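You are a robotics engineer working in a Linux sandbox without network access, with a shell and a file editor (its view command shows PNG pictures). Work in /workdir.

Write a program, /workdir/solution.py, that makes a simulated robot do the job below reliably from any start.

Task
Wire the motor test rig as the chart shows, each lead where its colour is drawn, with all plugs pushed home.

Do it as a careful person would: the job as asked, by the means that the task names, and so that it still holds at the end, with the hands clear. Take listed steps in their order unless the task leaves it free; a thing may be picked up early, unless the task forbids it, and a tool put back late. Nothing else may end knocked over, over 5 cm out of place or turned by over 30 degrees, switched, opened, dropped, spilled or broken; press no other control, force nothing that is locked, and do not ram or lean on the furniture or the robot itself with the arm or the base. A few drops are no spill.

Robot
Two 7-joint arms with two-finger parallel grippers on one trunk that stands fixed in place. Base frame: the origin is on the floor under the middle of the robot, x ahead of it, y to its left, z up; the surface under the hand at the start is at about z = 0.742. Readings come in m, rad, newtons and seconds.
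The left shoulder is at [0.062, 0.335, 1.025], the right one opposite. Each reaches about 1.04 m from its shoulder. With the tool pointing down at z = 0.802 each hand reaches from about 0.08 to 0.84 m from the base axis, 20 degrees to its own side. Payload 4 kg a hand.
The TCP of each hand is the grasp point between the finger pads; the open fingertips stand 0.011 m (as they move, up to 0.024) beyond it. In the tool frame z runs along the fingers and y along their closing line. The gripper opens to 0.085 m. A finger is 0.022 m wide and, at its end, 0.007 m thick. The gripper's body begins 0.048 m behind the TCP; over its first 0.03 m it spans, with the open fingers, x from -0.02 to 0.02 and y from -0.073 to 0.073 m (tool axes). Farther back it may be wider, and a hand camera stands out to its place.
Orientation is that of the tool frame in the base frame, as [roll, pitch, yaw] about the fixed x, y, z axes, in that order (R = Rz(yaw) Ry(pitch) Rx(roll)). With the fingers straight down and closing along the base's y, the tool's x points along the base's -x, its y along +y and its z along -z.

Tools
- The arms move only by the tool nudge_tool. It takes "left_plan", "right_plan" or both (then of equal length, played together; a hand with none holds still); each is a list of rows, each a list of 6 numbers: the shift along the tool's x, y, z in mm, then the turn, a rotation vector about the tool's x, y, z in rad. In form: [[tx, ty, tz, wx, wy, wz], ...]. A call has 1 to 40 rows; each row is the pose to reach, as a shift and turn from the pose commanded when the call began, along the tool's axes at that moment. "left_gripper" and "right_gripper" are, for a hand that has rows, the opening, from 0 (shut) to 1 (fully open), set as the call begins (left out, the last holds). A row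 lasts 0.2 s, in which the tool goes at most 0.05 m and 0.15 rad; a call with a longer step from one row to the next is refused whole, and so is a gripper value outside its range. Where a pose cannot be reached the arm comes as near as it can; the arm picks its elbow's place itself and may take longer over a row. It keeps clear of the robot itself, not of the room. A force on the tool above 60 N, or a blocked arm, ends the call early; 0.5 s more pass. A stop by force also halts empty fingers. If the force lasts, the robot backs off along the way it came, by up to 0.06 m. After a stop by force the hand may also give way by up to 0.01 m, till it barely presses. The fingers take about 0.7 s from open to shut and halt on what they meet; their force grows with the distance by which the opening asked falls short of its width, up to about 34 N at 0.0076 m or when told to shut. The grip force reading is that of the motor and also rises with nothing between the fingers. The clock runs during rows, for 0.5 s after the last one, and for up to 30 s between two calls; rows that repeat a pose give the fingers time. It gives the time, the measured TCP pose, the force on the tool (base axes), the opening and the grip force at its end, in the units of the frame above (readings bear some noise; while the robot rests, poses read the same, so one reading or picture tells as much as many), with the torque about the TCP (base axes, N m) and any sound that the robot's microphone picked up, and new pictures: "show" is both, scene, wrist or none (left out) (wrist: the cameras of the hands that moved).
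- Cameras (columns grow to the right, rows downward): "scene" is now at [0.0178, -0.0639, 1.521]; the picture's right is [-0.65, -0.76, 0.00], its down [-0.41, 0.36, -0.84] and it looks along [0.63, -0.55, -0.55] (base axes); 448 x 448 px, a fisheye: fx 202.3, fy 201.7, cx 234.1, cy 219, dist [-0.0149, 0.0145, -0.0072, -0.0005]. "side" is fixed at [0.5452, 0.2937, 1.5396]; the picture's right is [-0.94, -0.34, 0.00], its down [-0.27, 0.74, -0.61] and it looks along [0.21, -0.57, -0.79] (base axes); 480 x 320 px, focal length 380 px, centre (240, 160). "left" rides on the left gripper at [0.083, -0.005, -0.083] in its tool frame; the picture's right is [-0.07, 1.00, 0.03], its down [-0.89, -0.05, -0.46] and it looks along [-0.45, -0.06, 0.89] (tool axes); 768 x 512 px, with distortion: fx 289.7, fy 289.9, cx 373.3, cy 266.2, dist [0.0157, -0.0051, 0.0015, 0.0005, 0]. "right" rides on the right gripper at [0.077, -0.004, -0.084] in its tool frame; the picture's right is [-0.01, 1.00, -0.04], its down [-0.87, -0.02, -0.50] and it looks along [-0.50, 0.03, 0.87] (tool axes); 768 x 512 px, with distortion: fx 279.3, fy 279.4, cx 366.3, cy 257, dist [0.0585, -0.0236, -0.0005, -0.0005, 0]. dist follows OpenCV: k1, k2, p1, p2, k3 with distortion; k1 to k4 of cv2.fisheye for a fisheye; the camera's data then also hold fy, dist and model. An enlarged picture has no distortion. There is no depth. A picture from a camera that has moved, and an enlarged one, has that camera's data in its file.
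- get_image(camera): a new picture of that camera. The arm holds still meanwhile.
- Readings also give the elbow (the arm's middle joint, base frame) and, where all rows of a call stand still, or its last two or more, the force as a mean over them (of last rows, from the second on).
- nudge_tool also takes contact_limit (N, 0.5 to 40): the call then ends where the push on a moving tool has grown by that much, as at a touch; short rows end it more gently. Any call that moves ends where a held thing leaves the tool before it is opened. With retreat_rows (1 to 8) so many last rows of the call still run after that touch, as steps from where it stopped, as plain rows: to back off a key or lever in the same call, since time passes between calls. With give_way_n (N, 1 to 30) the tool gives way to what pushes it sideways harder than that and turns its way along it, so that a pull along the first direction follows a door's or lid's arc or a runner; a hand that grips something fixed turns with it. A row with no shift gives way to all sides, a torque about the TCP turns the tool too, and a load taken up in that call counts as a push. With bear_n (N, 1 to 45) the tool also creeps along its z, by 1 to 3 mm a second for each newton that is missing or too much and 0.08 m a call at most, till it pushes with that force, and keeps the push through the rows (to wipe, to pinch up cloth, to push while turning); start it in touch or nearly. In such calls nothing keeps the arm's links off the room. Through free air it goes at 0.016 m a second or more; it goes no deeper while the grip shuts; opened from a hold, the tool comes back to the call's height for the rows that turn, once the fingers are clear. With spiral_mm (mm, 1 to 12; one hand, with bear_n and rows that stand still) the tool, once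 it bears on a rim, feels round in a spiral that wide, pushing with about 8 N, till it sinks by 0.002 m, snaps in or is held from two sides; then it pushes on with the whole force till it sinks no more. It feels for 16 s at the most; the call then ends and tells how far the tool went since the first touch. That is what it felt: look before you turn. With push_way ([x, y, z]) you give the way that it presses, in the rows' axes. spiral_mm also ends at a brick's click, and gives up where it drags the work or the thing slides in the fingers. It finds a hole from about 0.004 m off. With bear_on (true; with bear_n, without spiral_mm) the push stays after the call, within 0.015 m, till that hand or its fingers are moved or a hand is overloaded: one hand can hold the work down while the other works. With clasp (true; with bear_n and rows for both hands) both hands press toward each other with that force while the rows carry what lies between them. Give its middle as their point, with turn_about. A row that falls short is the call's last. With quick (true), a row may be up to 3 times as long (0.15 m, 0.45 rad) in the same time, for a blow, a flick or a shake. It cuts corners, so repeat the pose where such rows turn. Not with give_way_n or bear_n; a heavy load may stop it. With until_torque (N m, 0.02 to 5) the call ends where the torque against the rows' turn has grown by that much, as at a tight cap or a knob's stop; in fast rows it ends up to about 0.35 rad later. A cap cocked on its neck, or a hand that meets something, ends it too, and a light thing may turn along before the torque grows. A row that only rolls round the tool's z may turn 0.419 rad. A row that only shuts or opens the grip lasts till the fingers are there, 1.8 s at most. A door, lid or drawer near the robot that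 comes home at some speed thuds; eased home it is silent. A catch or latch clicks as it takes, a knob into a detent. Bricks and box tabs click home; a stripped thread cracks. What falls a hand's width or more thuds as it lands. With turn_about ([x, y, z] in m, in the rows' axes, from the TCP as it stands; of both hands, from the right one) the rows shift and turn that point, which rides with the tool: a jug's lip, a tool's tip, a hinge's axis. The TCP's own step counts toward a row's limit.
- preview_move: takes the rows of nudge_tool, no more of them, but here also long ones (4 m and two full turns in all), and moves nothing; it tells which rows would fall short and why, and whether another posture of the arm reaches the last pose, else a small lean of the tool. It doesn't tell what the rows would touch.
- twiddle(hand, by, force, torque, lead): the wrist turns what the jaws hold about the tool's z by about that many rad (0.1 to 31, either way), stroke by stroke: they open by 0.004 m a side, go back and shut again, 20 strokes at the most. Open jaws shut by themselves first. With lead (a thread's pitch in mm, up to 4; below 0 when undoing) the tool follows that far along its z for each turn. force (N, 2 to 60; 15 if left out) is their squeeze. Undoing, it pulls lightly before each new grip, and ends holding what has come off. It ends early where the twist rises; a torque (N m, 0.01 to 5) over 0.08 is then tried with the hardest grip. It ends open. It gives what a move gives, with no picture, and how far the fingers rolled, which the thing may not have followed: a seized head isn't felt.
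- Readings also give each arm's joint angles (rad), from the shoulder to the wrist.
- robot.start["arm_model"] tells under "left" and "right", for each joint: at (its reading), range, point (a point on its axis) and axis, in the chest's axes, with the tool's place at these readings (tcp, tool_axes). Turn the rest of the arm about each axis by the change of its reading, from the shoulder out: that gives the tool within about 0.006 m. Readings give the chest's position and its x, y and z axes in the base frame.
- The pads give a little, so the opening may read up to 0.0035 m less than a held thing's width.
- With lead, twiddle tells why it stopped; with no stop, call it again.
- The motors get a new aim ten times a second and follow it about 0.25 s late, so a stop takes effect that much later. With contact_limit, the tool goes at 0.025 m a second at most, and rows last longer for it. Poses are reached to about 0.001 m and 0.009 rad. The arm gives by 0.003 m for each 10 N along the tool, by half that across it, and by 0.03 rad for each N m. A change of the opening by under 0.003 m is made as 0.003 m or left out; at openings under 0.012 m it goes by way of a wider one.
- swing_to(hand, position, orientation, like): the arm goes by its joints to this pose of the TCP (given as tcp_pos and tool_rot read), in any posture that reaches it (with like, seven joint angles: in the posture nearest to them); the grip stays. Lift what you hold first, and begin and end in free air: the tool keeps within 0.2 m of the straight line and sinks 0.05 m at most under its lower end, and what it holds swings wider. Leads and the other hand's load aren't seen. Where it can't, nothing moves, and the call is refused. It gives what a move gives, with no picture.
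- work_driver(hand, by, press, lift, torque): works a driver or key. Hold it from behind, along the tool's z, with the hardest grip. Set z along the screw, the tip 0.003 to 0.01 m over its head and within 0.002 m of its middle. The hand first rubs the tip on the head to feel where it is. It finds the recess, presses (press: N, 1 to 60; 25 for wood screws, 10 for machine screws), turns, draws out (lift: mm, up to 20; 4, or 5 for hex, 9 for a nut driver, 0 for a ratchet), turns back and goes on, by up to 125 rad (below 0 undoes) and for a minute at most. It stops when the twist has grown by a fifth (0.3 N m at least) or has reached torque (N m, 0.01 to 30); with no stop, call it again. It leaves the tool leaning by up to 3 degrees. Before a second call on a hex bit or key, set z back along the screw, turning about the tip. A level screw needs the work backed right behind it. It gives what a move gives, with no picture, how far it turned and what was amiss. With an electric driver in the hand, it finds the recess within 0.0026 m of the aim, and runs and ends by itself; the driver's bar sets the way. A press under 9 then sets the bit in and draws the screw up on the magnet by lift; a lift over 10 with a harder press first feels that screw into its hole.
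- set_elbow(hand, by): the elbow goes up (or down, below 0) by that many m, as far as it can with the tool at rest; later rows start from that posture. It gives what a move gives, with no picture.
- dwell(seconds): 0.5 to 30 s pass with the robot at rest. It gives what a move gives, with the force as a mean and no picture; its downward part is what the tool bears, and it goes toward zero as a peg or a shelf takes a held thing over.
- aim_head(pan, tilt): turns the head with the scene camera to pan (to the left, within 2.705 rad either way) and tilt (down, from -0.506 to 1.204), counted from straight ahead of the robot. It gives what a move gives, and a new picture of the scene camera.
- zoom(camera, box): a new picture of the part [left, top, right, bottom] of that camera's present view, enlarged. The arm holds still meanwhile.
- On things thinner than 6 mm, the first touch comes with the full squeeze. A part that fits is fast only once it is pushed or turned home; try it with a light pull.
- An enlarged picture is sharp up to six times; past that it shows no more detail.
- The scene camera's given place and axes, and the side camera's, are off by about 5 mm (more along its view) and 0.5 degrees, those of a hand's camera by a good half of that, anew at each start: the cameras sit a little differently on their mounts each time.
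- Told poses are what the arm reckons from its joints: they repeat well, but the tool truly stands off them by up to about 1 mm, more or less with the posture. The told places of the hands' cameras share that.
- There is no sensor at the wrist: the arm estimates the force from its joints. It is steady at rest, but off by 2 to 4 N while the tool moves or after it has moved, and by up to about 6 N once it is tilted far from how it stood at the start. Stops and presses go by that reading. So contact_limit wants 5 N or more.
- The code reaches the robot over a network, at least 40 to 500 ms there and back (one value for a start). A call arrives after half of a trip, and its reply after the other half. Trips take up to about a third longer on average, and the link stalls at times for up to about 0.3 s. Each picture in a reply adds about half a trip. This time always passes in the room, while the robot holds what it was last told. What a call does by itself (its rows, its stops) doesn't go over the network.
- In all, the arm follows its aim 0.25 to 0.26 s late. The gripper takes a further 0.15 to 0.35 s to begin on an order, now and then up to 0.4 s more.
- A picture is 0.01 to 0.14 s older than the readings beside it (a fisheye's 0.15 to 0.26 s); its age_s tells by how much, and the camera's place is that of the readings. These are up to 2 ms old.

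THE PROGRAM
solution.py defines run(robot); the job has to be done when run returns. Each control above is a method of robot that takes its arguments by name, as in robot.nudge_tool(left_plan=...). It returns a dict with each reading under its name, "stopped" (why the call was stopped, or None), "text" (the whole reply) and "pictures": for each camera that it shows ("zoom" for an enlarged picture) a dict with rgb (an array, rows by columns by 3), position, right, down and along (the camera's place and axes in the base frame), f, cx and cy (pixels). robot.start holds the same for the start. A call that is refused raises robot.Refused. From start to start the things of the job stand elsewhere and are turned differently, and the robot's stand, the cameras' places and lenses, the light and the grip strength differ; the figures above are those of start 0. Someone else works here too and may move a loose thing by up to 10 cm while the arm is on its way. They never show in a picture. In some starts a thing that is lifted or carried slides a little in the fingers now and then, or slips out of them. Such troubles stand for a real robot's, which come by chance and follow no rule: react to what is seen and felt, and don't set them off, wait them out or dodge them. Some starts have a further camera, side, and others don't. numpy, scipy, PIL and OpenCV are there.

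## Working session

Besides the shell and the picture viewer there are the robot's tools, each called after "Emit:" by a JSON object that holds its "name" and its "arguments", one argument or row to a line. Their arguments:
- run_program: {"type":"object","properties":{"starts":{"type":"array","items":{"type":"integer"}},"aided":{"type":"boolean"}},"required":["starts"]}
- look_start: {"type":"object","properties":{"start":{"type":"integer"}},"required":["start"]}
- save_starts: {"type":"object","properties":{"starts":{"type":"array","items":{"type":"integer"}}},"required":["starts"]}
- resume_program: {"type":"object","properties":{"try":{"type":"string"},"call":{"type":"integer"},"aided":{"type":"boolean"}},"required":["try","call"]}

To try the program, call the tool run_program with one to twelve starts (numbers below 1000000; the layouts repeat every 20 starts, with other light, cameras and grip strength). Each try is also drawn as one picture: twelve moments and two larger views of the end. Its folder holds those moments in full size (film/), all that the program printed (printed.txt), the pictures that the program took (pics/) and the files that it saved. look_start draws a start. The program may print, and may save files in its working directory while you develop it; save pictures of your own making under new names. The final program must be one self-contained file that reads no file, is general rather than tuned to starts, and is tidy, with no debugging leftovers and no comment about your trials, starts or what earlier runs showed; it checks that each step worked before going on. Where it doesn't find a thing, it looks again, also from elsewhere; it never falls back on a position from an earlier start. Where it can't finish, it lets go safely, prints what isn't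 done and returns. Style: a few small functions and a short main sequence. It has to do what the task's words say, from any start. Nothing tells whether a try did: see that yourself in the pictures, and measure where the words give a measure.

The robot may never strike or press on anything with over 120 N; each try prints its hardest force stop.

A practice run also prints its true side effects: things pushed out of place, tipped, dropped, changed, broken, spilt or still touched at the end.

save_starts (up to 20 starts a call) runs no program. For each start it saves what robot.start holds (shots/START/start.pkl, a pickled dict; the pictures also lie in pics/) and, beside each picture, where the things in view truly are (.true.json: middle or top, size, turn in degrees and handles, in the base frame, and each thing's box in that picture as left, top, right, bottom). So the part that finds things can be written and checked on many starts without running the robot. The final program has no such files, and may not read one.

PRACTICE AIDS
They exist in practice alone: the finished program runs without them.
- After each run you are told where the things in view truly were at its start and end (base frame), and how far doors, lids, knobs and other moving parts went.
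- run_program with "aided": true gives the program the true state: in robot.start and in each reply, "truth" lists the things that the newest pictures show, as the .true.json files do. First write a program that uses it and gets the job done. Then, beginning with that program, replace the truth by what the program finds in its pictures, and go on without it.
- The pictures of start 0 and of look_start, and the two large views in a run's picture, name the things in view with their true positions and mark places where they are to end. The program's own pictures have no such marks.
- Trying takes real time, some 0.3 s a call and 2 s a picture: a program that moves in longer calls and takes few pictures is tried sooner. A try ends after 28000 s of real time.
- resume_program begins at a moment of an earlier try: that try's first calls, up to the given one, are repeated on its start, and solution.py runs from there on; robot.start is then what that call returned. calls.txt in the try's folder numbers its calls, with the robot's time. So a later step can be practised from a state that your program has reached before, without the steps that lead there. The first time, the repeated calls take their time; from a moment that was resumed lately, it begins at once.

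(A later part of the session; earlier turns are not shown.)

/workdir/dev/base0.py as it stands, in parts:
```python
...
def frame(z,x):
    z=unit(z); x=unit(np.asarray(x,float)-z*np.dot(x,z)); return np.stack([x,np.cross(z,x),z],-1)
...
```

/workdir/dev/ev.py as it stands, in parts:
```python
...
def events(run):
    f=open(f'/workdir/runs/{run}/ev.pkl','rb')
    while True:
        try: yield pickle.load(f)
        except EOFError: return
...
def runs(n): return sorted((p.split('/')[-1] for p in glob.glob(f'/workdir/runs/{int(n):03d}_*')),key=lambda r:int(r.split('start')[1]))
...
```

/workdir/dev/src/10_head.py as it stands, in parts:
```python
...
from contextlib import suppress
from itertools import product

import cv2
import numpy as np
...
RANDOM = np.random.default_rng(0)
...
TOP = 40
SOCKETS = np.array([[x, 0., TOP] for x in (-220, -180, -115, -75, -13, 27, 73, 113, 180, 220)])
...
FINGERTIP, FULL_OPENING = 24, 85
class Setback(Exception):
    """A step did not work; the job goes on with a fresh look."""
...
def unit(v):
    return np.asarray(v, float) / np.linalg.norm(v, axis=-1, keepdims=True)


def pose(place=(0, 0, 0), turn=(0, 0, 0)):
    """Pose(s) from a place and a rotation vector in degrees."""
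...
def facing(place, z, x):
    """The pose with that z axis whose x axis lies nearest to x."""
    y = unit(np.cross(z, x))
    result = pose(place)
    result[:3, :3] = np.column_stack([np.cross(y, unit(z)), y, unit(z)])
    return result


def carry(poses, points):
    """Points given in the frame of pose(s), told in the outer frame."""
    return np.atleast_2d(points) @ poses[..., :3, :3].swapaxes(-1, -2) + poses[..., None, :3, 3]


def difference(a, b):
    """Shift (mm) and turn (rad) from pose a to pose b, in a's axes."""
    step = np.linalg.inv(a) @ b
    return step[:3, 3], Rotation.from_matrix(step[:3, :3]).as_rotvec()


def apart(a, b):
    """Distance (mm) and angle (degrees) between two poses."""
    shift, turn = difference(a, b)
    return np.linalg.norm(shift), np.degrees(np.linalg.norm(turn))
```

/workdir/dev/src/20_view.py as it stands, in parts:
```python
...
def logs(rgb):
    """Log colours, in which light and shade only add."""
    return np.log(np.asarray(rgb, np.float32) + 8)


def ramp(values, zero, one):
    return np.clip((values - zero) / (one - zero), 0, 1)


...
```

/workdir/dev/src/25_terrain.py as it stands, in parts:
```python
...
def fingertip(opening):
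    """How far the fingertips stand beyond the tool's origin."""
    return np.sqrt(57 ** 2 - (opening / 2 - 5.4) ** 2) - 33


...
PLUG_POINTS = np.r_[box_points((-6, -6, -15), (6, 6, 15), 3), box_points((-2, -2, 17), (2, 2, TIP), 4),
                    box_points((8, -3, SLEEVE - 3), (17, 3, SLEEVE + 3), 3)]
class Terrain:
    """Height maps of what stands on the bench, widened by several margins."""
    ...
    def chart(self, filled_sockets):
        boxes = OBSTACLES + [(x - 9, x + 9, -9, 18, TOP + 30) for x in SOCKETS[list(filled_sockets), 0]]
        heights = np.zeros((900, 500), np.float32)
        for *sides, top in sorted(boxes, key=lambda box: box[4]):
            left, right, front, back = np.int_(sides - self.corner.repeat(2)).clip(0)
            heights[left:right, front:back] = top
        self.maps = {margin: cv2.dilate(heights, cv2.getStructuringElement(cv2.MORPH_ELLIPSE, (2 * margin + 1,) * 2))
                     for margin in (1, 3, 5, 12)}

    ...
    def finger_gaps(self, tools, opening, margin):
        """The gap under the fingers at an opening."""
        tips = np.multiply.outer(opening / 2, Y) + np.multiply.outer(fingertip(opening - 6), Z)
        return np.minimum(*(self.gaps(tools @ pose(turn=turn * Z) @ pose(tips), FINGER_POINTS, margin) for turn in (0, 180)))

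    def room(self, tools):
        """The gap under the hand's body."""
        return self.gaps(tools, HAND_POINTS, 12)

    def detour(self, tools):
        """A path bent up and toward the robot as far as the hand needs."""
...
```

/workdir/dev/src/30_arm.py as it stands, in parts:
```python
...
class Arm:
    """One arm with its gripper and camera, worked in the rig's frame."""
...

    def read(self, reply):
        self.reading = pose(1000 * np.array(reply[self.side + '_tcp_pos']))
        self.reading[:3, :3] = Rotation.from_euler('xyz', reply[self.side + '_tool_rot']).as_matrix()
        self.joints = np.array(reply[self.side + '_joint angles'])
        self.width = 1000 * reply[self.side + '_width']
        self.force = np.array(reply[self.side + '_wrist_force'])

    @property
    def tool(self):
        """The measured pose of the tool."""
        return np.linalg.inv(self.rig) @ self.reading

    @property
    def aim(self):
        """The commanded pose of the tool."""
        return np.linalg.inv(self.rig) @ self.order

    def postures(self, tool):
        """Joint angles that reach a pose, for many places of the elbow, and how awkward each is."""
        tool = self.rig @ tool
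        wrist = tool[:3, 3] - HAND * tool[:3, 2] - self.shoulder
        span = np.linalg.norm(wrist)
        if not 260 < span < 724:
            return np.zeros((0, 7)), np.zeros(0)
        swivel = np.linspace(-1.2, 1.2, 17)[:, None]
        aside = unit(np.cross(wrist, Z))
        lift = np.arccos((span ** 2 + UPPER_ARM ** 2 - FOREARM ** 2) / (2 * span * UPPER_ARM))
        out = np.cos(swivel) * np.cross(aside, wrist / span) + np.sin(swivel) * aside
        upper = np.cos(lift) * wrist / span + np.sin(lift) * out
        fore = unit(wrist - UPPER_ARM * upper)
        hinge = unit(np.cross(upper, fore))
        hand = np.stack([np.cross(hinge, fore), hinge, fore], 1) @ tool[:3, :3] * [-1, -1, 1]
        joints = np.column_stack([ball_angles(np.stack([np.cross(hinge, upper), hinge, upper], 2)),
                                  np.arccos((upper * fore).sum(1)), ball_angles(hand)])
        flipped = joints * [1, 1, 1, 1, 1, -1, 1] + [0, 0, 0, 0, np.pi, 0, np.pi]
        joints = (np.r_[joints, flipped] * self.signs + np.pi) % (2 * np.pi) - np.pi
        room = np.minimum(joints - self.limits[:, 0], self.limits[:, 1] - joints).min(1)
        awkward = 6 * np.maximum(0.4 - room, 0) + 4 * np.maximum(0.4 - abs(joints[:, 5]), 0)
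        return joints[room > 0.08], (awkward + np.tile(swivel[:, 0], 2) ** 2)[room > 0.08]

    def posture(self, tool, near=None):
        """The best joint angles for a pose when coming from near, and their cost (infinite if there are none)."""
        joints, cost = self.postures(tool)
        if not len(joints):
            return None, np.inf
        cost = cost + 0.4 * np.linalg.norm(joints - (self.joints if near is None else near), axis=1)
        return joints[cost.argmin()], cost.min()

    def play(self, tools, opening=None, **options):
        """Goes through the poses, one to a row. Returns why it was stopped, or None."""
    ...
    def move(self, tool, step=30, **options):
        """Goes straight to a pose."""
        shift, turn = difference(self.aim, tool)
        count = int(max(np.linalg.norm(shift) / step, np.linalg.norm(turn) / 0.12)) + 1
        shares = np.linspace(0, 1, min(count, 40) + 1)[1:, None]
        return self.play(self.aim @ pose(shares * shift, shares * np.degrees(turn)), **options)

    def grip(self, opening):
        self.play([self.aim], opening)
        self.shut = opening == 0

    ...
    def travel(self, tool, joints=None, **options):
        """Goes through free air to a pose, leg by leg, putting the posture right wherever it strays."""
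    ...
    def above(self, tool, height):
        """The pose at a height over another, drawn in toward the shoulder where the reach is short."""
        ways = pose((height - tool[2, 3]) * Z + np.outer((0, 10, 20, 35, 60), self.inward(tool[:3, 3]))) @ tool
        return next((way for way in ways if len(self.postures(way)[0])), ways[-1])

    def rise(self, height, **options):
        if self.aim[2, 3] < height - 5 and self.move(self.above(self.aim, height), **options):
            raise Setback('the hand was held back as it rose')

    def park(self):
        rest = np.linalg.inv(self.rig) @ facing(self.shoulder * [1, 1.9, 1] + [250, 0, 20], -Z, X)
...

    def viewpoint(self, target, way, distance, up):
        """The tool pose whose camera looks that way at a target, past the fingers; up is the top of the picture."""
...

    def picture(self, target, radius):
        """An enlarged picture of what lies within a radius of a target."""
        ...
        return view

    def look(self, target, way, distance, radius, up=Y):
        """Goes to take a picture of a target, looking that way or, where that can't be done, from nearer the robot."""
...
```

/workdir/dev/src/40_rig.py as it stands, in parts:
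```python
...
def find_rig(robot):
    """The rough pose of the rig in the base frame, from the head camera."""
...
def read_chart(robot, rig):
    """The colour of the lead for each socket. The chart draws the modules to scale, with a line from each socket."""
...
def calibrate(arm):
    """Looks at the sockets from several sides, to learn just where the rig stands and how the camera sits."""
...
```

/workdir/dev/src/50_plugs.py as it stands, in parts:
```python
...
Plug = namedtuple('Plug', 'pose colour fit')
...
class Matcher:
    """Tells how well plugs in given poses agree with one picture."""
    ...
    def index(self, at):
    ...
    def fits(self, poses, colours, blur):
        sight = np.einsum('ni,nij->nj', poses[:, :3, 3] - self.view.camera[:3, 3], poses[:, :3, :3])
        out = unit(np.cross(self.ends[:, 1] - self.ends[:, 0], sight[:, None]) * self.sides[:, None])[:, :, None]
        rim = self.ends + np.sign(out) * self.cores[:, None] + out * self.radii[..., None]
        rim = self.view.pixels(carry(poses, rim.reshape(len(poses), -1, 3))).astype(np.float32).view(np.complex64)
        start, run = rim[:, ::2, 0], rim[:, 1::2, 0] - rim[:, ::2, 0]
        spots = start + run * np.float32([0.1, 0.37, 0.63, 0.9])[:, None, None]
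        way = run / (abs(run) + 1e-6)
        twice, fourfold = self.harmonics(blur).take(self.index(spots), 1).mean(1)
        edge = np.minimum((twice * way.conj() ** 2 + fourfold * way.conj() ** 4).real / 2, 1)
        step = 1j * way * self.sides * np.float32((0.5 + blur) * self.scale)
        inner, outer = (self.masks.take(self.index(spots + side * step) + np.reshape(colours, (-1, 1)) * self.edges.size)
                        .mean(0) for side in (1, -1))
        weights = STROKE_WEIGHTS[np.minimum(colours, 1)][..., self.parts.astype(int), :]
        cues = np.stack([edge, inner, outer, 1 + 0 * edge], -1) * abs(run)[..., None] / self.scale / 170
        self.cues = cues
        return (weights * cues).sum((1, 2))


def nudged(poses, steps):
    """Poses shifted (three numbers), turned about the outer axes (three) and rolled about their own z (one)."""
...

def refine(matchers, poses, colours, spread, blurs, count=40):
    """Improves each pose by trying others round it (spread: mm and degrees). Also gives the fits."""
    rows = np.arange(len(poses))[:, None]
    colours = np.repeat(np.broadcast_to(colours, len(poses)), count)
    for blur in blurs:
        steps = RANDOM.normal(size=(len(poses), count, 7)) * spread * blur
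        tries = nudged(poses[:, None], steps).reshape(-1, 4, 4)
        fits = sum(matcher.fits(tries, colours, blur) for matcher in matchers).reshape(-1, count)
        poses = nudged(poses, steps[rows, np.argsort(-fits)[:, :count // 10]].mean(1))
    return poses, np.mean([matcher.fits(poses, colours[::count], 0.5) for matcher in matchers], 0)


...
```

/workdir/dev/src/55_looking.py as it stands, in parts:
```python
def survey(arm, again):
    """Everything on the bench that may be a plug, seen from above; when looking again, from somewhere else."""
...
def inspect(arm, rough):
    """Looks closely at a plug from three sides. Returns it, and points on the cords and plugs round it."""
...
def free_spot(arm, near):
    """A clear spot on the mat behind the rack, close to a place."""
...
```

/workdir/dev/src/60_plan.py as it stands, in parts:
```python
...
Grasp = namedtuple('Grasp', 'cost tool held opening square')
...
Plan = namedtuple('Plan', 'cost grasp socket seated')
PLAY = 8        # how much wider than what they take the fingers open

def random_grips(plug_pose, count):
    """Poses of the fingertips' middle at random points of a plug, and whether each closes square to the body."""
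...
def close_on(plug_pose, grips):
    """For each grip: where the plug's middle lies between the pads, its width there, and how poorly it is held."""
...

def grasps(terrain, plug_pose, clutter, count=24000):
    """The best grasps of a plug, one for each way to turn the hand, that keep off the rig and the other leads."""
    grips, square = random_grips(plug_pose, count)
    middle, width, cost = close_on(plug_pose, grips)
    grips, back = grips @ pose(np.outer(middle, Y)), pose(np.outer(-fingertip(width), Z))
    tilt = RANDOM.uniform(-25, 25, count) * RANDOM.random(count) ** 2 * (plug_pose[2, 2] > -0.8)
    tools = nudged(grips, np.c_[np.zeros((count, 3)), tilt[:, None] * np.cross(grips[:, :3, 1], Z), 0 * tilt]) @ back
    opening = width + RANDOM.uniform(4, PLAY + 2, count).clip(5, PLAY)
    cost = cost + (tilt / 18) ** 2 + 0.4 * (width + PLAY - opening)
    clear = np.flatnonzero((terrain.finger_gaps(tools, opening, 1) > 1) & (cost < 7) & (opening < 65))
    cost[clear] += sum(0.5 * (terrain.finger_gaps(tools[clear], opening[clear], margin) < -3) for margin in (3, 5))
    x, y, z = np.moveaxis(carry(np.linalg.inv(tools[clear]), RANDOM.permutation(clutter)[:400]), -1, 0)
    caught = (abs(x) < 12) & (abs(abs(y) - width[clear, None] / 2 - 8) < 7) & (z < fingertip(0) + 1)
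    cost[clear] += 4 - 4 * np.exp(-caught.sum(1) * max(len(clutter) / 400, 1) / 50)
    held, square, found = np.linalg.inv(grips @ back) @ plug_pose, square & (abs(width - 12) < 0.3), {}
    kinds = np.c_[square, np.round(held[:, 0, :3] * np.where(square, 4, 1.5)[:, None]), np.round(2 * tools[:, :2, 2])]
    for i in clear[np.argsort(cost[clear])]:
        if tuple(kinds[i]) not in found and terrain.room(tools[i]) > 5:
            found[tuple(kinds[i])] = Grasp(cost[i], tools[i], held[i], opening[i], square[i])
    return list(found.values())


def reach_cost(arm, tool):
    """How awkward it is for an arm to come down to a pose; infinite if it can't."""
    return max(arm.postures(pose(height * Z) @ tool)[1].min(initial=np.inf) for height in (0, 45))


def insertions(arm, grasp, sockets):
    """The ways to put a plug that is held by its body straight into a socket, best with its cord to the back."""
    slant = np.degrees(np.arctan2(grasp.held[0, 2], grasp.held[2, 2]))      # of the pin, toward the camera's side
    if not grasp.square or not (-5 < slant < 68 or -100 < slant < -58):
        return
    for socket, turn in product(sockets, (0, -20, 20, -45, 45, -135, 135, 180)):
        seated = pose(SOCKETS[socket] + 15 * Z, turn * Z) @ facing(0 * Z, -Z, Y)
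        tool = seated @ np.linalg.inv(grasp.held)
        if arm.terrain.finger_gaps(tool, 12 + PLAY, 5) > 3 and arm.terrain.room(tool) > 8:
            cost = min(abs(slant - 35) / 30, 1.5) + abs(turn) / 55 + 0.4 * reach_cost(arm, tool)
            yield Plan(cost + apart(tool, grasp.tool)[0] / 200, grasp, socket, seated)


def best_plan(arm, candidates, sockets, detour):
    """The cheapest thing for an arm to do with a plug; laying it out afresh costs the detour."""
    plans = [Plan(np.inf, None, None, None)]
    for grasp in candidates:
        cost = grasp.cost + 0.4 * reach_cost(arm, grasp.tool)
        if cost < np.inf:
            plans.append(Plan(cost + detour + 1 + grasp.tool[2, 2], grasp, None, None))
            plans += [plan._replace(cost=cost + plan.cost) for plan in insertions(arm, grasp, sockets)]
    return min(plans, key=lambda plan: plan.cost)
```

View /workdir/view/a.png

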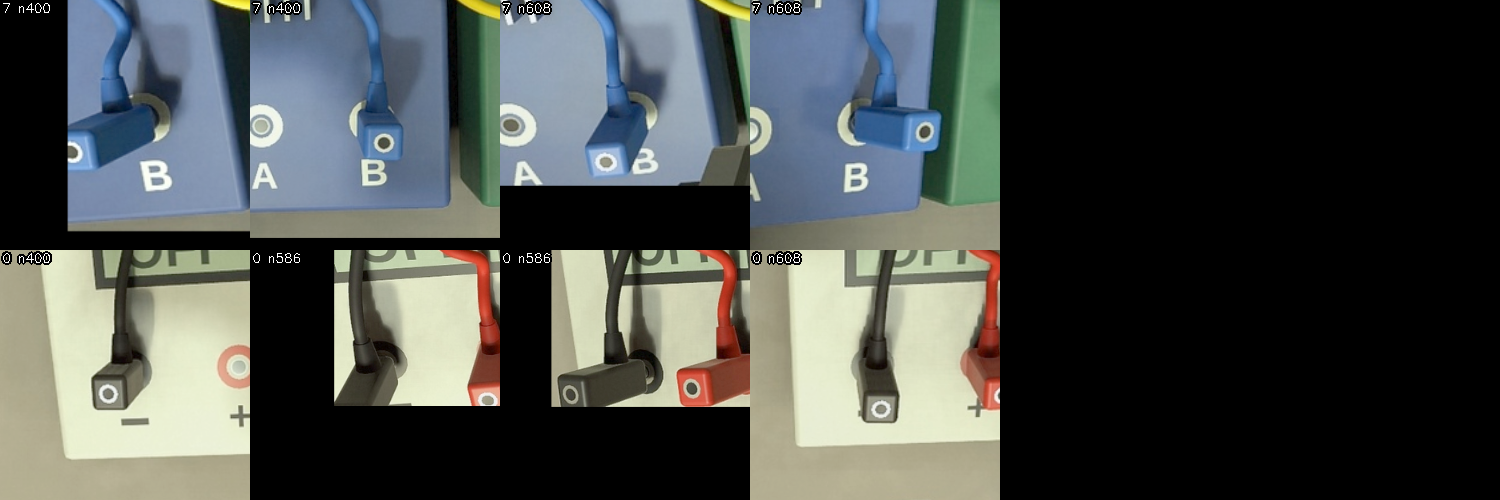

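View /workdir/view/b.png

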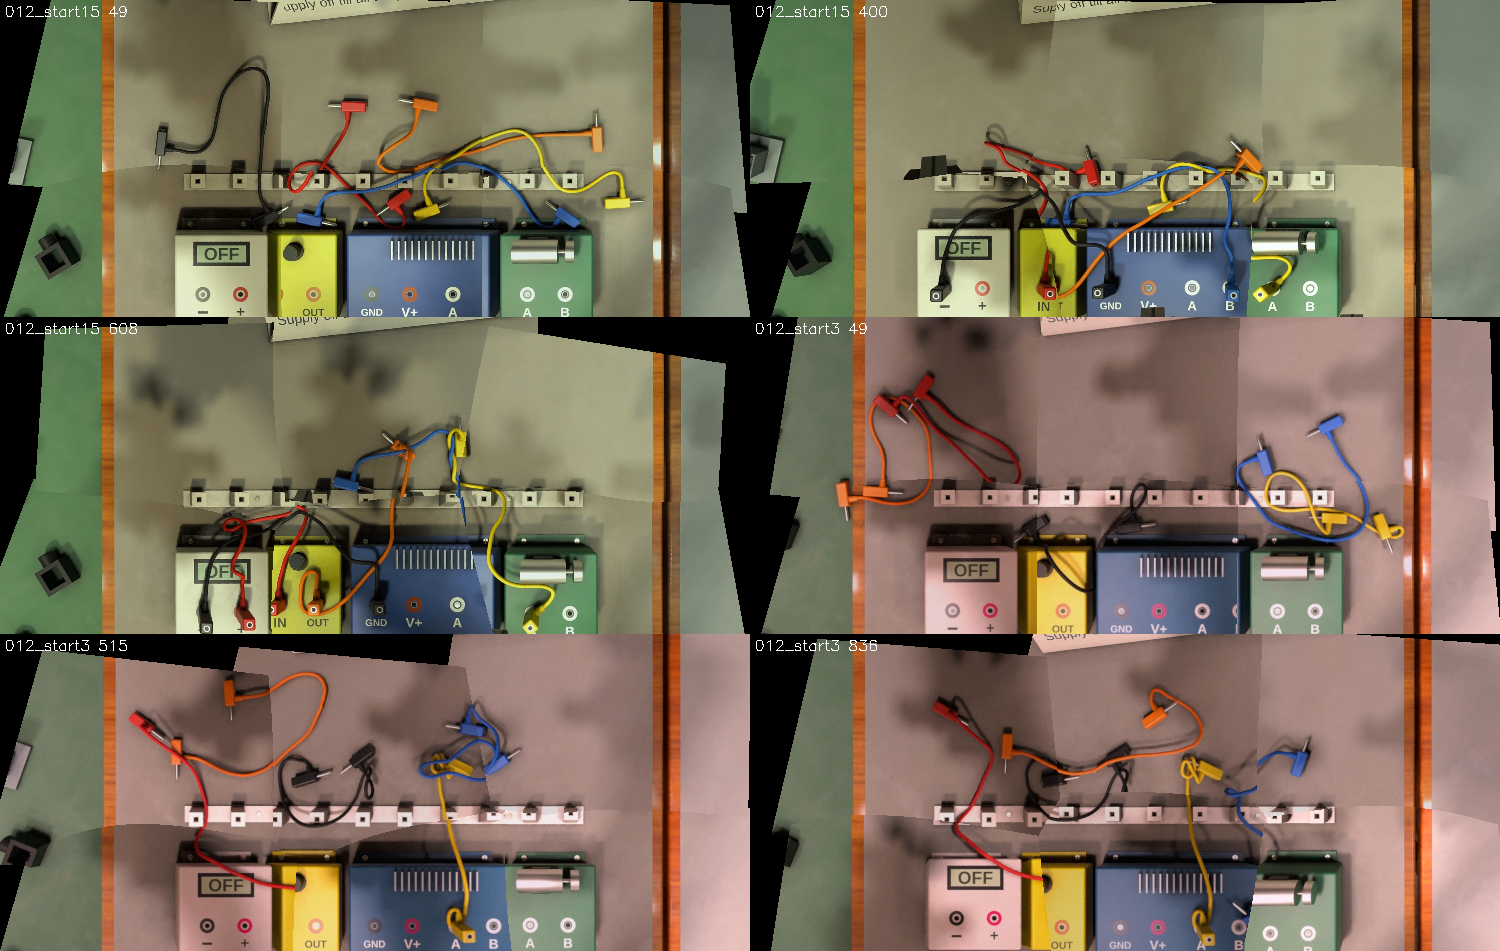

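```bash
cd /workdir/dev; mkdir -p old; cp -r src old/src012
python3 - <<'E'
import re
def sub(f,a,b):
    s=open(f).read(); assert a in s,(f,a); open(f,'w').write(s.replace(a,b))
sub('src/25_terrain.py',"(x - 9, x + 9, -9, 18, TOP + 30)","(x - 6, x + 6, -6, 7, TOP + 30)")
s=open('src/60_plan.py').read()
i=s.index('def grasps('); j=s.index('def reach_cost')
s=s[:i]+'''def random_grasps(terrain, plug_pose, clutter, count=2000):
    """Those of many random grasps of a plug that keep off the rig; they cost more the more clutter they would catch."""
    grips, square = random_grips(plug_pose, count)
    middle, width, cost = close_on(plug_pose, grips)
    grips, back = grips @ pose(np.outer(middle, Y)), pose(np.outer(-fingertip(width), Z))
    tilt = RANDOM.uniform(-25, 25, count) * RANDOM.random(count) ** 2 * (plug_pose[2, 2] > -0.8)
    tools = nudged(grips, np.c_[np.zeros((count, 3)), tilt[:, None] * np.cross(grips[:, :3, 1], Z), 0 * tilt]) @ back
    opening = width + RANDOM.uniform(4, PLAY + 2, count).clip(5, PLAY)
    cost = cost + (tilt / 18) ** 2 + 0.4 * (width + PLAY - opening)
    clear = np.flatnonzero((terrain.finger_gaps(tools, opening, 1) > 1) & (cost < 7) & (opening < 65))
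    cost[clear] += sum(0.5 * (terrain.finger_gaps(tools[clear], opening[clear], margin) < -3) for margin in (3, 5))
    x, y, z = np.moveaxis(carry(np.linalg.inv(tools[clear]), RANDOM.permutation(clutter)[:400]), -1, 0)
    caught = (abs(x) < 12) & (abs(abs(y) - width[clear, None] / 2 - 8) < 7) & (z < fingertip(0) + 1)
    cost[clear] += 4 - 4 * np.exp(-caught.sum(1) * max(len(clutter) / 400, 1) / 50)
    held, square = np.linalg.inv(grips @ back) @ plug_pose, square & (abs(width - 12) < 0.3)
    return [Grasp(cost[i], tools[i], held[i], opening[i], square[i]) for i in clear]


def grasps(terrain, plug_pose, clutter):
    """The best grasps of a plug, one for each way to turn the hand."""
    found = {}
    for grasp in sorted(sum((random_grasps(terrain, plug_pose, clutter) for _ in range(12)), []), key=COST):
        kind = (grasp.square, *np.round(grasp.held[0, :3] * (4 if grasp.square else 1.5)), *np.round(5 * grasp.tool[:2, 2]))
        if kind not in found and terrain.room(grasp.tool) > 5:
            found[kind] = grasp
    return list(found.values())


'''+s[j:]
i=s.index('def insertions(')
s=s[:i]+'''def insertions(arm, grasp, sockets):
    """The ways to put a plug that is held by its body straight into a socket.

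    Best are those with the cord to the back and the camera looking down along the pin.
    """
    slant = np.degrees(np.arctan2(grasp.held[0, 2], grasp.held[2, 2]))      # of the pin, toward the camera's side
    if not grasp.square or not -100 < slant < 60:
        return
    turns = np.arange(-180, 180, 10)
    for socket in sockets:
        seats = pose(SOCKETS[socket] + 15 * Z, np.outer(turns, Z)) @ facing(0 * Z, -Z, Y)
        tools = seats @ np.linalg.inv(grasp.held)
        costs = np.minimum((turns / 70) ** 2, 3) + 2 * (slant > 15) + (arm.terrain.finger_gaps(tools, 17, 3) < 0) / 2
        for i in np.flatnonzero((arm.terrain.finger_gaps(tools, 15, 1) > 0) & (arm.terrain.room(tools) > 3)):
            cost = costs[i] + 0.6 * reach_cost(arm, tools[i]) + apart(tools[i], grasp.tool)[0] / 300
            yield Plan(cost, grasp, socket, seats[i])


def best_plan(arm, candidates, sockets, detour):
    """The cheapest thing for an arm to do with a plug; laying it out afresh costs the detour."""
    best = Plan(np.inf, None, None, None)
    for grasp in candidates:
        cost = 1.3 * grasp.cost + 0.4 * reach_cost(arm, grasp.tool)
        if cost + 0.5 < best.cost:
            plans = [plan._replace(cost=cost + plan.cost) for plan in insertions(arm, grasp, sockets)]
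            best = min([best, Plan(cost + detour + 1 + grasp.tool[2, 2], grasp, None, None)] + plans, key=COST)
    return best


'''
s=s.replace("PLAY = 8 ","COST = attrgetter('cost')\nPLAY = 8 ").replace("for height in (0, 45))","for height in (0, 60))")
open('src/60_plan.py','w').write(s)
sub('src/10_head.py',"from itertools import product\n","from itertools import product\nfrom operator import attrgetter\n")
sub('src/50_plugs.py',"        self.cues = cues\n","")
sub('src/50_plugs.py','''def refine(matchers, poses, colours, spread, blurs, count=40):''','''def refine(matchers, poses, colours, spread, blurs, count=40, doubt=lambda poses: 0):''')
sub('src/50_plugs.py',"fits = sum(matcher.fits(tries, colours, blur) for matcher in matchers).reshape(-1, count)","fits = sum((matcher.fits(tries, colours, blur) for matcher in matchers), -doubt(tries)).reshape(-1, count)")
s=open('src/55_looking.py').read()
s+='''def cord_across(arm, socket):
    """The way to push a cord that lies across a socket, or None where the socket looks the same all round."""
    view = arm.look(SOCKETS[socket], -Z, 210, 30)
    spots = np.outer(np.arange(3, 10, 0.5), np.exp(1j * np.radians(range(0, 360, 5))))
    colours = logs(view.colours(SOCKETS[socket] + np.dstack([spots.real, spots.imag, 0 * spots.real])))
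    usual = np.median(colours, 1, keepdims=True)
    window = np.ones((7, 1))
    odd = spots[np.maximum(colours - cv2.dilate(usual, window), cv2.erode(usual, window) - colours).max(2) > 0.4]
    if len(odd) < 25:
        return None
    way = np.sqrt(-((odd - odd.mean()) ** 2).sum())
    return unit([way.real, way.imag, 0]) * np.sign(((odd.mean() + 8j) / way).real)


'''
open('src/55_looking.py','w').write(s)
E
cat > src/70_hands.py <<'E'
# ---------------------------------------------------------------- handling plugs

CARRY_HEIGHT = 125
SNAG = 14       # the pull (N) at which a carried lead counts as caught


def pick(arm, grasp):
    """Takes a plug and lifts it. Returns the pose that it should have in the hand."""
    arm.grip(grasp.opening)
    arm.travel(arm.above(grasp.tool, max(CARRY_HEIGHT, grasp.tool[2, 3] + 45)))
    arm.move(pose(30 * Z) @ grasp.tool)
    if arm.move(grasp.tool, step=4, contact_limit=8) and apart(arm.tool, grasp.tool)[0] > 4:
        raise Setback('something is in the way of the fingers')
    miss = difference(arm.tool, grasp.tool)[0] * [1, 0, 1]
    arm.grip(0)
    if arm.width < 1.5:
        raise Setback('the fingers closed on nothing')
    standing = (grasp.tool @ grasp.held)[2, 2] < -0.9
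    arm.move(pose(22 * Z) @ arm.aim, step=5, contact_limit=40 if standing else SNAG)
    return pose(miss) @ grasp.held


def see_in_hand(arm, held, colour):
    """The plug as the hand's camera sees it between the fingers, with its pose in the tool's frame."""
    view = arm.picture(carry(arm.tool @ held, 15 * Z)[0], 45)
    view.camera = np.linalg.inv(arm.tool) @ view.camera
    matcher = Matcher(view, arm.grey, held[:3, 3])

    def doubt(poses):
        shift, slant = (np.linalg.norm(poses[:, ::2, i] - held[::2, i], axis=1) for i in (3, 2))
        return 0.05 * np.log1p(shift ** 2 / 2 + (slant / 0.07) ** 2)

    starts = nudged(np.tile(held, (16, 1, 1)), RANDOM.normal(size=(16, 7)) * np.outer(range(16), (0.3, 0, 0.3, 0, 0.7, 0, 0)))
    poses, fits = refine([matcher], starts, colour, (1.5, 0.3, 1.5, 0, 4, 0, 0), (1.5, 1, 1, 0.7, 0.5, 0.3, 0.3, 0.2), 30, doubt)
    best = np.argmax(fits - doubt(poses))
    return Plug(poses[best], colour, fits[best])


def let_go(arm, play=PLAY):
    arm.grip(min(arm.width + play, FULL_OPENING))
    arm.move(pose(25 * Z) @ arm.aim, step=7)
    arm.grip(min(arm.width + 20, FULL_OPENING))
    arm.rise(CARRY_HEIGHT + 15)


def lay_down(arm, held, spot):
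    """Lays the held plug on a spot, so that its pin does not point at the robot. Returns its pose there."""
    inward = arm.inward(spot)
    tips = list(product((-11, 11), np.array([-0.5, 0.5]) * (arm.width + 22), [fingertip(arm.width)]))
    lowest = np.r_[carry(held, PLUG_POINTS), tips]
    choices = []
    for turn, lean in product(range(-180, 180, 20), range(0, 43, 7)):
        tool = pose(turn=lean * np.cross(Z, inward)) @ pose(turn=turn * Z) @ arm.tool
        tool[:3, 3] += np.r_[spot[:2] - (tool @ held)[:2, 3], 2 - carry(tool, lowest)[:, 2].min()]
        cost = abs(turn) / 120 + lean / 20 + 3 * max((tool @ held)[:3, 2] @ inward + 0.2, 0) + 0.5 * arm.posture(tool)[1]
        choices.append((cost + 99 * (arm.terrain.room(tool) < 8) + 0.2 * reach_cost(arm, tool), tool))
    cost, tool = min(choices, key=lambda choice: choice[0])
    if cost > 99:
        raise Setback('there is no way to lay the plug down')
    arm.travel(arm.above(tool, 85), contact_limit=SNAG)
    arm.move(tool, step=5, contact_limit=8)
    laid = arm.tool @ held
    let_go(arm)
    return laid


def insert(arm, plug, seated):
    """Puts the held plug into a socket as far as it goes freely, feeling for the hole if need be, and lets go."""
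    arm.travel(pose(60 * Z) @ seated @ np.linalg.inv(plug.pose), contact_limit=SNAG)
    for width in (3, 5):
        arm.move(pose(34 * Z) @ seated @ np.linalg.inv(plug.pose), step=5, contact_limit=SNAG)
        plug = see_in_hand(arm, plug.pose, plug.colour)
        tool = seated @ np.linalg.inv(plug.pose)
        if plug.fit < 0.15 or arm.terrain.room(tool) < -3:
            raise Setback('the plug has slipped')
        arm.move(pose(23 * Z) @ tool, step=4, contact_limit=8)
        arm.move(arm.aim @ np.linalg.inv(arm.tool) @ tool, step=1.5, contact_limit=7)
        if arm.tool[2, 3] - tool[2, 3] > 10:
            arm.play([arm.aim] * 3, bear_n=16, spiral_mm=width, push_way=(-arm.aim[2, :3]).tolist())
        if arm.tool[2, 3] - tool[2, 3] < 13:
            return let_go(arm, 5)
    raise Setback('the pin did not find the socket')


def point_at(arm, place):
    """Brings the shut fingers over a place, as upright as they reach. Returns the pose in which they would touch it."""
    inward = arm.inward(place)
    tools = [facing(place, -Z - lean * inward, -inward) @ pose(-fingertip(0) * Z) for lean in (0, 0.1, 0.2, 0.3, 0.45)]
    tool = next((tool for tool in tools if reach_cost(arm, tool) < np.inf), tools[-1])
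    arm.grip(0)
    arm.travel(arm.above(tool, CARRY_HEIGHT + 10))
    arm.move(pose(16 * Z) @ tool)
    return tool


def press(arm, place, force, rocking=0):
    """Presses on a place with the shut fingers. Returns how much higher it is than told, or None if nothing is there.

    The arm strays outward as it presses, so the fingers rock inward, by so many mm, to keep a pin from binding.
    """
    tool, inward = point_at(arm, place), arm.inward(place)
    height = None
    if arm.move(pose(-8 * Z) @ tool, step=3, contact_limit=8):
        phases = np.linspace(0, np.pi, 4 + 4 * rocking)[:, None]
        path = rocking * (np.sin(0.8 * phases) * inward + 0.3 * np.sin(5 * phases) * np.cross(inward, Z))
        arm.play(pose(path) @ arm.aim, bear_n=force, push_way=(-arm.aim[2, :3]).tolist())
        height = (place - carry(arm.tool, fingertip(0) * Z)[0]) @ arm.tool[:3, 2] - 5 * abs(arm.tool[:2, 2]).sum()
    arm.rise(CARRY_HEIGHT + 10)
    return height


def feel_height(arm):
    """Corrects the rig's height by touching its top beside the sockets that are nearest."""
    nearest = sorted(SOCKETS, key=lambda socket: np.linalg.norm(carry(arm.rig, socket) - arm.shoulder))
    heights = [press(arm, socket - 18 * Y, 10) for socket in nearest[0:3:2]]
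    arm.rig = arm.rig @ pose(min((height for height in heights if height and abs(height) < 4), default=0) * Z)


def clear_socket(arm, socket):
    """Pushes cords off a socket. Returns whether there were any."""
    for sweeps in range(3):
        way = cord_across(arm, socket)
        if way is None:
            return sweeps > 0
        way = way * (-1) ** (sweeps // 2) * [17, 21, 0]
        tool = point_at(arm, SOCKETS[socket] - way + Z)
        tool = pose((1 - arm.terrain.finger_gaps(tool, 0, 1)).clip(0, 6) * Z) @ tool
        arm.move(tool, step=4, contact_limit=8)
        arm.move(pose(2 * way) @ arm.aim, step=4, contact_limit=8)
        arm.rise(CARRY_HEIGHT + 10)
    return True


E
cat > src/80_job.py <<'E'
# ---------------------------------------------------------------- the job

class Job:
    """What is known of the work so far, and the arm that is at work."""

    def __init__(self, robot):
        self.robot, self.terrain = robot, Terrain()
        self.arms = [Arm(robot, side, self.terrain) for side in ('left', 'right')]
        self.arm = self.chart = None
        self.filled = set()         # sockets with their plug pushed home
        self.failures = []          # places where no plug could be taken
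        self.moves = np.zeros(5)    # how often plugs of each colour were laid out afresh

    def get_bearings(self):
        for arm in self.arms:
            arm.park()
        rig = find_rig(self.robot)
        self.chart = read_chart(self.robot, rig)
        for arm in self.arms:
            arm.rig = rig

    def nearest_arm(self, place):
        return min(self.arms, key=lambda arm: np.linalg.norm(carry(arm.rig, place) - arm.shoulder) - 90 * (arm is self.arm))

    def use(self, arm):
        """Sets an arm to work, with the other one out of its way."""
        if self.arm not in (None, arm):
            self.arm.park()
        self.arm = arm
        if arm.grey is None:
            calibrate(arm)
            feel_height(arm)
        return arm

    def open_sockets(self, colour):
        return [socket for socket in range(10) if self.chart[socket] == colour and socket not in self.filled]

    def promise(self, plug):
        """The fit of a plug, less for each failure at its place."""
        spoilt = np.reshape(self.failures + [SOCKETS[socket] for socket in self.filled] * 3, (-1, 3))
        return plug.fit - 0.12 * (np.linalg.norm((spoilt - plug.pose[:3, 3])[:, :2], axis=1) < 18).sum()

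    def urgency(self, plug):
        """Sure plugs go first; of those, the ones that would be dragged by their lead or covered by others."""
        far = ramp(np.linalg.norm(SOCKETS[self.chart == plug.colour] - plug.pose[:3, 3], axis=1).min(), 200, 500)
        return min(self.promise(plug), 0.4) + 0.3 * far + 0.07 * (plug.pose[1, 3] < 135)

    def loose_plugs(self, again):
        """The likeliest plugs for the open sockets, in the order to take them in."""
        seen = sorted(survey(self.use(self.nearest_arm(100 * Y)), again), key=self.promise, reverse=True)
        chosen = []
        for colour in range(5):
            wanted = len(self.open_sockets(colour))
            chosen += [plug for plug in seen if plug.colour == colour and plug.fit > 0.12][:wanted * (1 + again)]
        return sorted(chosen, key=self.urgency, reverse=True)

    def plan(self, rough):
        """Inspects a plug and plans what to do with it, changing arms if the other one does much better."""
        if self.arm.posture(self.arm.viewpoint(rough.pose[:3, 3], -Z - 0.6 * self.arm.inward(rough.pose[:3, 3]), 250, Y))[0] is None:
            self.use(self.nearest_arm(rough.pose[:3, 3]))
        for change in (5, np.inf):
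            plug, clutter = inspect(self.arm, rough)
            stands_in = set(np.flatnonzero(np.linalg.norm(SOCKETS + 20 * Z - plug.pose[:3, 3], axis=1) < 10))
            if plug.fit < 0.25 or stands_in & self.filled:
                raise Setback('no loose plug is there')
            candidates = grasps(self.terrain, plug.pose, clutter)
            sockets = [] if stands_in else self.open_sockets(plug.colour)
            plans = {arm: best_plan(arm, candidates, sockets, 4 + self.moves[plug.colour] / 2) for arm in self.arms}
            arm = min(plans, key=lambda arm: plans[arm].cost + (0 if arm is self.arm else change))
            if arm is self.arm and plans[arm].grasp:
                return plug, plans[arm]
            if change == np.inf or not plans[arm].grasp:
                raise Setback('the plug cannot be gripped where it lies')
            self.use(arm)
            rough = plug

    def handle(self, rough):
        """Puts a plug into its socket, or makes that easier and then returns the plug."""
        plug, plan = self.plan(rough)
        arm, spot = self.arm, None
        if plan.socket is None:
            spot = free_spot(arm, (SOCKETS[self.chart == plug.colour].mean(0) + plug.pose[:3, 3]) / 2)
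        elif clear_socket(arm, plan.socket):
            plug, plan = self.plan(plug)
            arm = self.arm
        held = pick(arm, plan.grasp)
        with suppress(Setback):
            arm.rise(CARRY_HEIGHT, contact_limit=SNAG)
            if plan.socket is not None and abs(arm.width - 11.5) < 2:
                seen = see_in_hand(arm, held, plug.colour)
                if seen.fit > 0.2:
                    insert(arm, seen, plan.seated)
                    return self.push_home(plan.socket)
        if not arm.holding:
            raise Setback('the plug has left the fingers')
        self.moves[plug.colour] += 1
        spot = np.array([np.clip(arm.tool[0, 3], -280, 280), 175, 0]) if spot is None else spot
        return plug._replace(pose=lay_down(arm, held, spot))

    def push_home(self, socket):
        """Presses a socket's plug home and notes whether it is. Returns the plug if it stays proud."""
        self.filled.discard(socket)
        for rocking in (3, 5, 4):
            proud = press(self.arm, SOCKETS[socket] + 30 * Z, 45, rocking)
            if proud is None or proud < 2:
                break
        if proud is not None and abs(proud) < 2:
            self.filled.add(socket)
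        self.terrain.chart(self.filled)
        if proud is not None and proud >= 2:
            return Plug(facing(SOCKETS[socket] + (15 + proud) * Z, -Z, Y), self.chart[socket], 1)

    def recover(self):
        """Frees the hand after a setback, putting down gently what it holds."""
        arm = self.arm
        with suppress(Setback):
            if arm.holding:
                drop = min(self.terrain.finger_gaps(arm.tool, arm.width + PLAY, 5), self.terrain.room(arm.tool))
                arm.move(pose(-max(drop - 6, 0) * Z) @ arm.aim, step=5, contact_limit=8)
                let_go(arm)
            arm.rise(CARRY_HEIGHT + 15)

    def wire(self, plugs):
        for plug in plugs:
            for _ in range(3):
                if plug is None or not self.open_sockets(plug.colour):
                    break
                try:
                    plug = self.handle(plug)
                except Setback:
                    self.failures.append(plug.pose[:3, 3])
                    self.recover()
                    break


def run(robot):
    job = Job(robot)
    job.get_bearings()
    for attempt in range(12):
        job.wire(job.loose_plugs(again=attempt > 0))
        if len(job.filled) == 10:
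            for socket in range(10):
                job.push_home(socket)
        if len(job.filled) == 10:
            break
    job.arm.park()
    print('filled', sorted(job.filled))
E
python3 - <<'E'
def sub(f,a,b):
    s=open(f).read(); assert a in s,(f,a); open(f,'w').write(s.replace(a,b))
sub('/workdir/dev/src/30_arm.py','''    def postures(self, tool):''','''    @property
    def holding(self):
        return self.shut and self.width > 1.5

    def postures(self, tool):''')
E
cat > t14.py <<'E'
from ev import *
import types,time
# offline: planner on the inspections of a run, and the in-hand fit
T=Terrain()
for r in runs(sys.argv[1]):
    n=int(r.split('start')[1])%20
    robot=types.SimpleNamespace(start=pickle.load(open(f'/workdir/shots/{n}/start.pkl','rb'))); k=0
    for e in events(r):
        if e['kind']=='cal': a=Arm(robot,e['side'],T); a.rig=e['rig']
        if e['kind']=='inspect' and e['plug'][2]>0.3 and k<int(sys.argv[2]):
            k+=1; P=e['plug'][0].copy(); P[2,3]=max(P[2,3],6); t=time.time(); G=grasps(T,P,e['clutter']); t1=time.time()
            p=best_plan(a,G,[i for i,c in enumerate([0,1,1,2,0,2,3,4,3,4]) if c==e['plug'][1]],4); g=p.grasp
            print(n,e['n'],P[:3,3].round(),P[:3,2].round(1),P[:3,0].round(1),len(G),f'{t1-t:.1f} {time.time()-t1:.1f}s',f'{p.cost:.1f}',g and f'g{g.cost:.1f} sl{np.degrees(np.arctan2(g.held[0,2],g.held[2,2])):.0f}',p.socket,'' if p.socket is None else np.degrees(np.arctan2(-p.seated[0,0],p.seated[1,0])).round())
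E
python3 t14.py 12 14
```

```text
0 54 [226. 101.   6.] [-1.   0.3 -0. ] [-0.3 -1.   0. ] 30 0.5 0.0s 8.0 g3.0 sl96 None 
0 76 [ 15. 188.   7.] [-0.9  0.4  0. ] [-0.4 -0.9 -0.2] 134 0.7 0.1s 5.5 g1.1 sl112 None 
0 115 [266.  89.   6.] [1.  0.1 0. ] [-0.1  1.   0. ] 149 0.6 0.1s 5.6 g3.9 sl-91 9 -20.0
0 135 [190. 222.   8.] [ 0.5 -0.9  0.1] [0.8 0.4 0.4] 159 0.8 0.1s 6.0 g1.5 sl102 None 
0 157 [138. 250.   9.] [ 0.9 -0.3  0.3] [0.2 0.9 0.3] 87 0.7 0.0s 6.2 g1.7 sl-160 None 
0 185 [13. 80.  8.] [ 0.9 -0.4 -0. ] [ 0.4  0.9 -0. ] 40 0.5 0.0s 6.2 g1.6 sl-105 None 
0 216 [ 19. 187.   6.] [0.9 0.4 0.1] [-0.4  0.9  0.1] 156 0.7 0.2s 4.3 g1.2 sl42 6 -0.0
0 238 [ 69. 168.  10.] [0.8 0.3 0.4] [-0.4  0.9  0. ] 267 0.9 0.1s 4.9 g0.7 sl118 None 
0 268 [-73.  87.   6.] [ 0.9 -0.4  0.2] [ 0.4  0.9 -0.1] 36 0.5 0.0s 6.0 g1.5 sl125 None 
0 291 [-41. 190.   6.] [ 0.4  0.9 -0.1] [-0.9  0.4  0.1] 136 0.6 0.1s 1.7 g0.8 sl-82 2 -10.0
0 326 [-128.   80.    9.] [-0.7  0.7 -0.3] [-0.7 -0.7 -0. ] 17 0.5 0.0s 7.4 g2.6 sl74 None 
0 345 [-264.  143.    6.] [1.  0.2 0. ] [-0.2  1.   0. ] 135 0.7 0.0s 5.1 g0.8 sl-103 None 
0 366 [-118.  211.    6.] [ 1.  -0.3  0. ] [0.3 1.  0. ] 124 0.7 0.1s 5.0 g0.8 sl100 None 
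0 388 [-180.  216.    6.] [ 1.  -0.2 -0. ] [ 0.2  1.  -0. ] 106 0.7 0.0s 5.3 g0.9 sl120 None 
3 55 [-348.  128.    6.] [ 0.1 -1.  -0. ] [1.  0.1 0. ] 9 0.5 0.0s 8.6 g3.5 sl102 None 
3 63 [-309.  130.    6.] [ 1. -0.  0.] [0.  1.  0.1] 87 0.7 0.0s 5.9 g1.4 sl-123 None 
3 91 [297.  88.   7.] [ 0.3 -0.9  0.2] [0.9 0.3 0. ] 238 0.7 0.1s 5.8 g1.3 sl114 None 
3 115 [ 91. 184.   9.] [-0.9  0.4 -0.2] [-0.5 -0.8  0.3] 245 0.8 0.3s 2.2 g1.2 sl-40 6 -0.0
3 145 [229. 224.   6.] [-1.  -0.1  0.1] [ 0.1 -1.   0. ] 116 0.7 0.0s 5.8 g1.3 sl-146 None 
3 165 [ 80. 192.   7.] [-0.9 -0.3 -0.1] [ 0.3 -1.   0.1] 186 0.7 0.1s 2.8 g1.3 sl-88 9 -30.0
3 187 [225. 188.   6.] [-1.  -0.1  0. ] [ 0.1 -1.   0.2] 175 0.7 0.1s 4.9 g3.1 sl-92 9 -30.0
3 207 [-118.   88.    6.] [-0.8 -0.5  0.1] [ 0.5 -0.8 -0. ] 20 0.5 0.0s 5.9 g1.4 sl-115 None 
3 238 [-89. 187.   6.] [-0.9  0.4  0. ] [-0.4 -0.9  0.1] 150 0.7 0.2s 4.0 g1.0 sl44 4 -0.0
3 269 [-23. 178.   6.] [-0.4  0.9  0. ] [-0.9 -0.4  0. ] 142 0.7 0.1s 2.4 g0.7 sl-91 4 -50.0
3 305 [-12.  87.   6.] [ 1. -0.  0.] [ 0.  1. -0.] 34 0.6 0.0s 5.8 g1.3 sl-118 None 
3 334 [-26. 191.   6.] [-0.9 -0.4 -0. ] [ 0.4 -0.9  0.3] 175 0.7 0.1s 5.8 g1.3 sl106 None 
3 353 [173. 161.   6.] [ 0.1  1.  -0. ] [-1.   0.1  0.1] 127 0.7 0.1s 4.5 g2.8 sl-88 9 -30.0
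3 372 [188.  98.   6.] [-0.8 -0.6 -0. ] [ 0.6 -0.7 -0.3] 19 0.6 0.0s 7.7 g2.8 sl85 None 
15 55 [280.  97.   7.] [1.  0.1 0. ] [-0.1  1.   0.1] 213 0.7 0.2s 1.7 g0.9 sl-89 8 -20.0
15 88 [50. 86.  8.] [ 0.9  0.3 -0. ] [-0.3  0.9 -0.1] 55 0.6 0.0s 7.3 g2.5 sl84 None 
15 109 [-87.  77.   9.] [ 1.  -0.2  0.1] [ 0.2  1.  -0.1] 42 0.5 0.0s 7.2 g2.4 sl110 None 
15 131 [ 18. 100.   9.] [-0.8 -0.6 -0. ] [ 0.6 -0.8  0.1] 59 0.6 0.0s 8.6 g3.5 sl101 None 
15 146 [208.  92.   7.] [-0.8  0.6 -0.1] [-0.6 -0.8  0.1] 29 0.5 0.0s 7.1 g2.3 sl64 None 
15 167 [177. 223.   8.] [ 0.1  1.  -0. ] [-0.9  0.1  0.3] 137 0.8 0.2s 4.9 g1.7 sl35 7 -0.0
15 201 [ 50. 215.   6.] [-1.   0.2  0. ] [-0.2 -1.  -0. ] 100 0.6 0.2s 2.8 g1.6 sl-49 5 -0.0
15 238 [-36. 213.   6.] [-1.  0. -0.] [-0. -1. -0.] 124 0.6 0.2s 3.6 g2.1 sl-83 2 -10.0
15 280 [-142.   76.    8.] [0.9 0.5 0. ] [-0.5  0.9 -0.1] 39 0.4 0.0s 6.3 g1.7 sl88 None 
15 304 [-95. 197.   6.] [ 0.8  0.6 -0. ] [-0.6  0.8  0. ] 121 0.6 0.2s 4.9 g3.2 sl-79 0 -10.0
15 341 [-290.  173.    6.] [-0.8 -0.5  0. ] [ 0.5 -0.8  0. ] 87 0.7 0.0s 5.8 g1.4 sl-125 None 
15 361 [-234.  200.    7.] [-1.  0.  0.] [-0.  -1.   0.1] 150 0.7 0.2s 2.0 g1.0 sl-41 0 -0.0
15 406 [-48. 131.   9.] [-0.3  0.9 -0.2] [-1.  -0.3  0.1] 96 0.6 0.1s 6.9 g2.2 sl79 None 
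15 426 [-106.  196.   11.] [ 0.8  0.5 -0.2] [-0.4  0.8  0.4] 305 0.9 0.2s 1.8 g0.9 sl-45 2 -0.0
```

```bash
cd /workdir/dev; cat > t15.py <<'E'
from ev import *
import types,time
T=Terrain(); r=sys.argv[1]
n=int(r.split('start')[1])%20
robot=types.SimpleNamespace(start=pickle.load(open(f'/workdir/shots/{n}/start.pkl','rb')))
for e in events(r):
    if e['kind']=='cal': a=Arm(robot,e['side'],T); a.rig=e['rig']
    if e['kind']=='inspect' and e['n'] in eval(sys.argv[2]):
        P=e['plug'][0].copy(); P[2,3]=max(P[2,3],6); G=grasps(T,P,e['clutter']); print(e['n'],P[:3,3],P[:3,2],P[:3,0],len(e['clutter'])); k=0
        for g in G:
            sl=np.degrees(np.arctan2(g.held[0,2],g.held[2,2])).round()
            if g.square and -100<sl<-30 and k<9: k+=1; print('  ',round(g.cost,1),sl,g.tool[:3,2],round(g.opening),round(reach_cost(a,g.tool),1),min([round(p.cost,1) for p in insertions(a,g,[i for i,c in enumerate([0,1,1,2,0,2,3,4,3,4]) if c==e['plug'][1]])]+[99]))
E
python3 t15.py 012_start0 "[76,115,238,345]"; python3 t15.py 012_start3 "[91,334]"
```

```text
76 [ 15.49 188.23   6.59] [-0.93  0.37  0.05] [-0.37 -0.9  -0.24] 330
   1.1 -96.0 [ 0.1   0.09 -0.99] 20 0.0 99
115 [266.47  89.28   6.  ] [1.   0.06 0.05] [-0.06  1.    0.03] 697
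   4.5 -97.0 [-0.08  0.03 -1.  ] 18 0.0 99
238 [ 69.35 168.44  10.12] [0.84 0.34 0.41] [-0.38  0.92  0.01] 344
345 [-264.08  143.15    6.  ] [0.99 0.17 0.03] [-0.17  0.98  0.05] 136
91 [297.11  87.99   6.87] [ 0.33 -0.92  0.23] [0.94 0.34 0.  ] 566
334 [-26.26 190.55   6.  ] [-0.92 -0.4  -0.  ] [ 0.38 -0.88  0.3 ] 83
   2.9 -99.0 [ 0.14  0.05 -0.99] 17 inf 99
```

```bash
cd /workdir/dev; cat > t16.py <<'E'
from ev import *
T=Terrain()
P=facing([0,190,6.],X,Y)
G=sum((random_grasps(T,P,np.zeros((0,3))) for _ in range(12)),[])
sl=np.array([np.degrees(np.arctan2(g.held[0,2],g.held[2,2])) for g in G]); sq=np.array([g.square for g in G]); c=np.array([g.cost for g in G])
print(len(G),sq.sum())
for a in range(-150,150,15):
    m=sq&(sl>=a)&(sl<a+15); print(a,m.sum(),c[m].min(initial=9).round(1),end=' | ')
g,s=random_grips(P,2000); m,w,c=close_on(P,g); print(np.histogram(w[s],np.arange(10,26)))
E
python3 t16.py
```

```text
3668 164
-150 6 1.0 | -135 9 0.9 | -120 11 0.8 | -105 26 0.7 | -90 7 0.8 | -75 0 9.0 | -60 4 0.8 | -45 12 1.0 | -30 1 0.9 | -15 0 9.0 | 0 0 9.0 | 15 3 0.8 | 30 7 0.9 | 45 5 0.9 | 60 0 9.0 | 75 7 1.1 | 90 29 0.8 | 105 21 0.8 | 120 11 0.8 | 135 5 0.9 | (array([  0,   0, 215,   0,   0,   0,   0,   0,   0,   0,   0,   0,   0, 587,   0]), array([10, 11, 12, 13, 14, 15, 16, 17, 18, 19, 20, 21, 22, 23, 24, 25]))
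```

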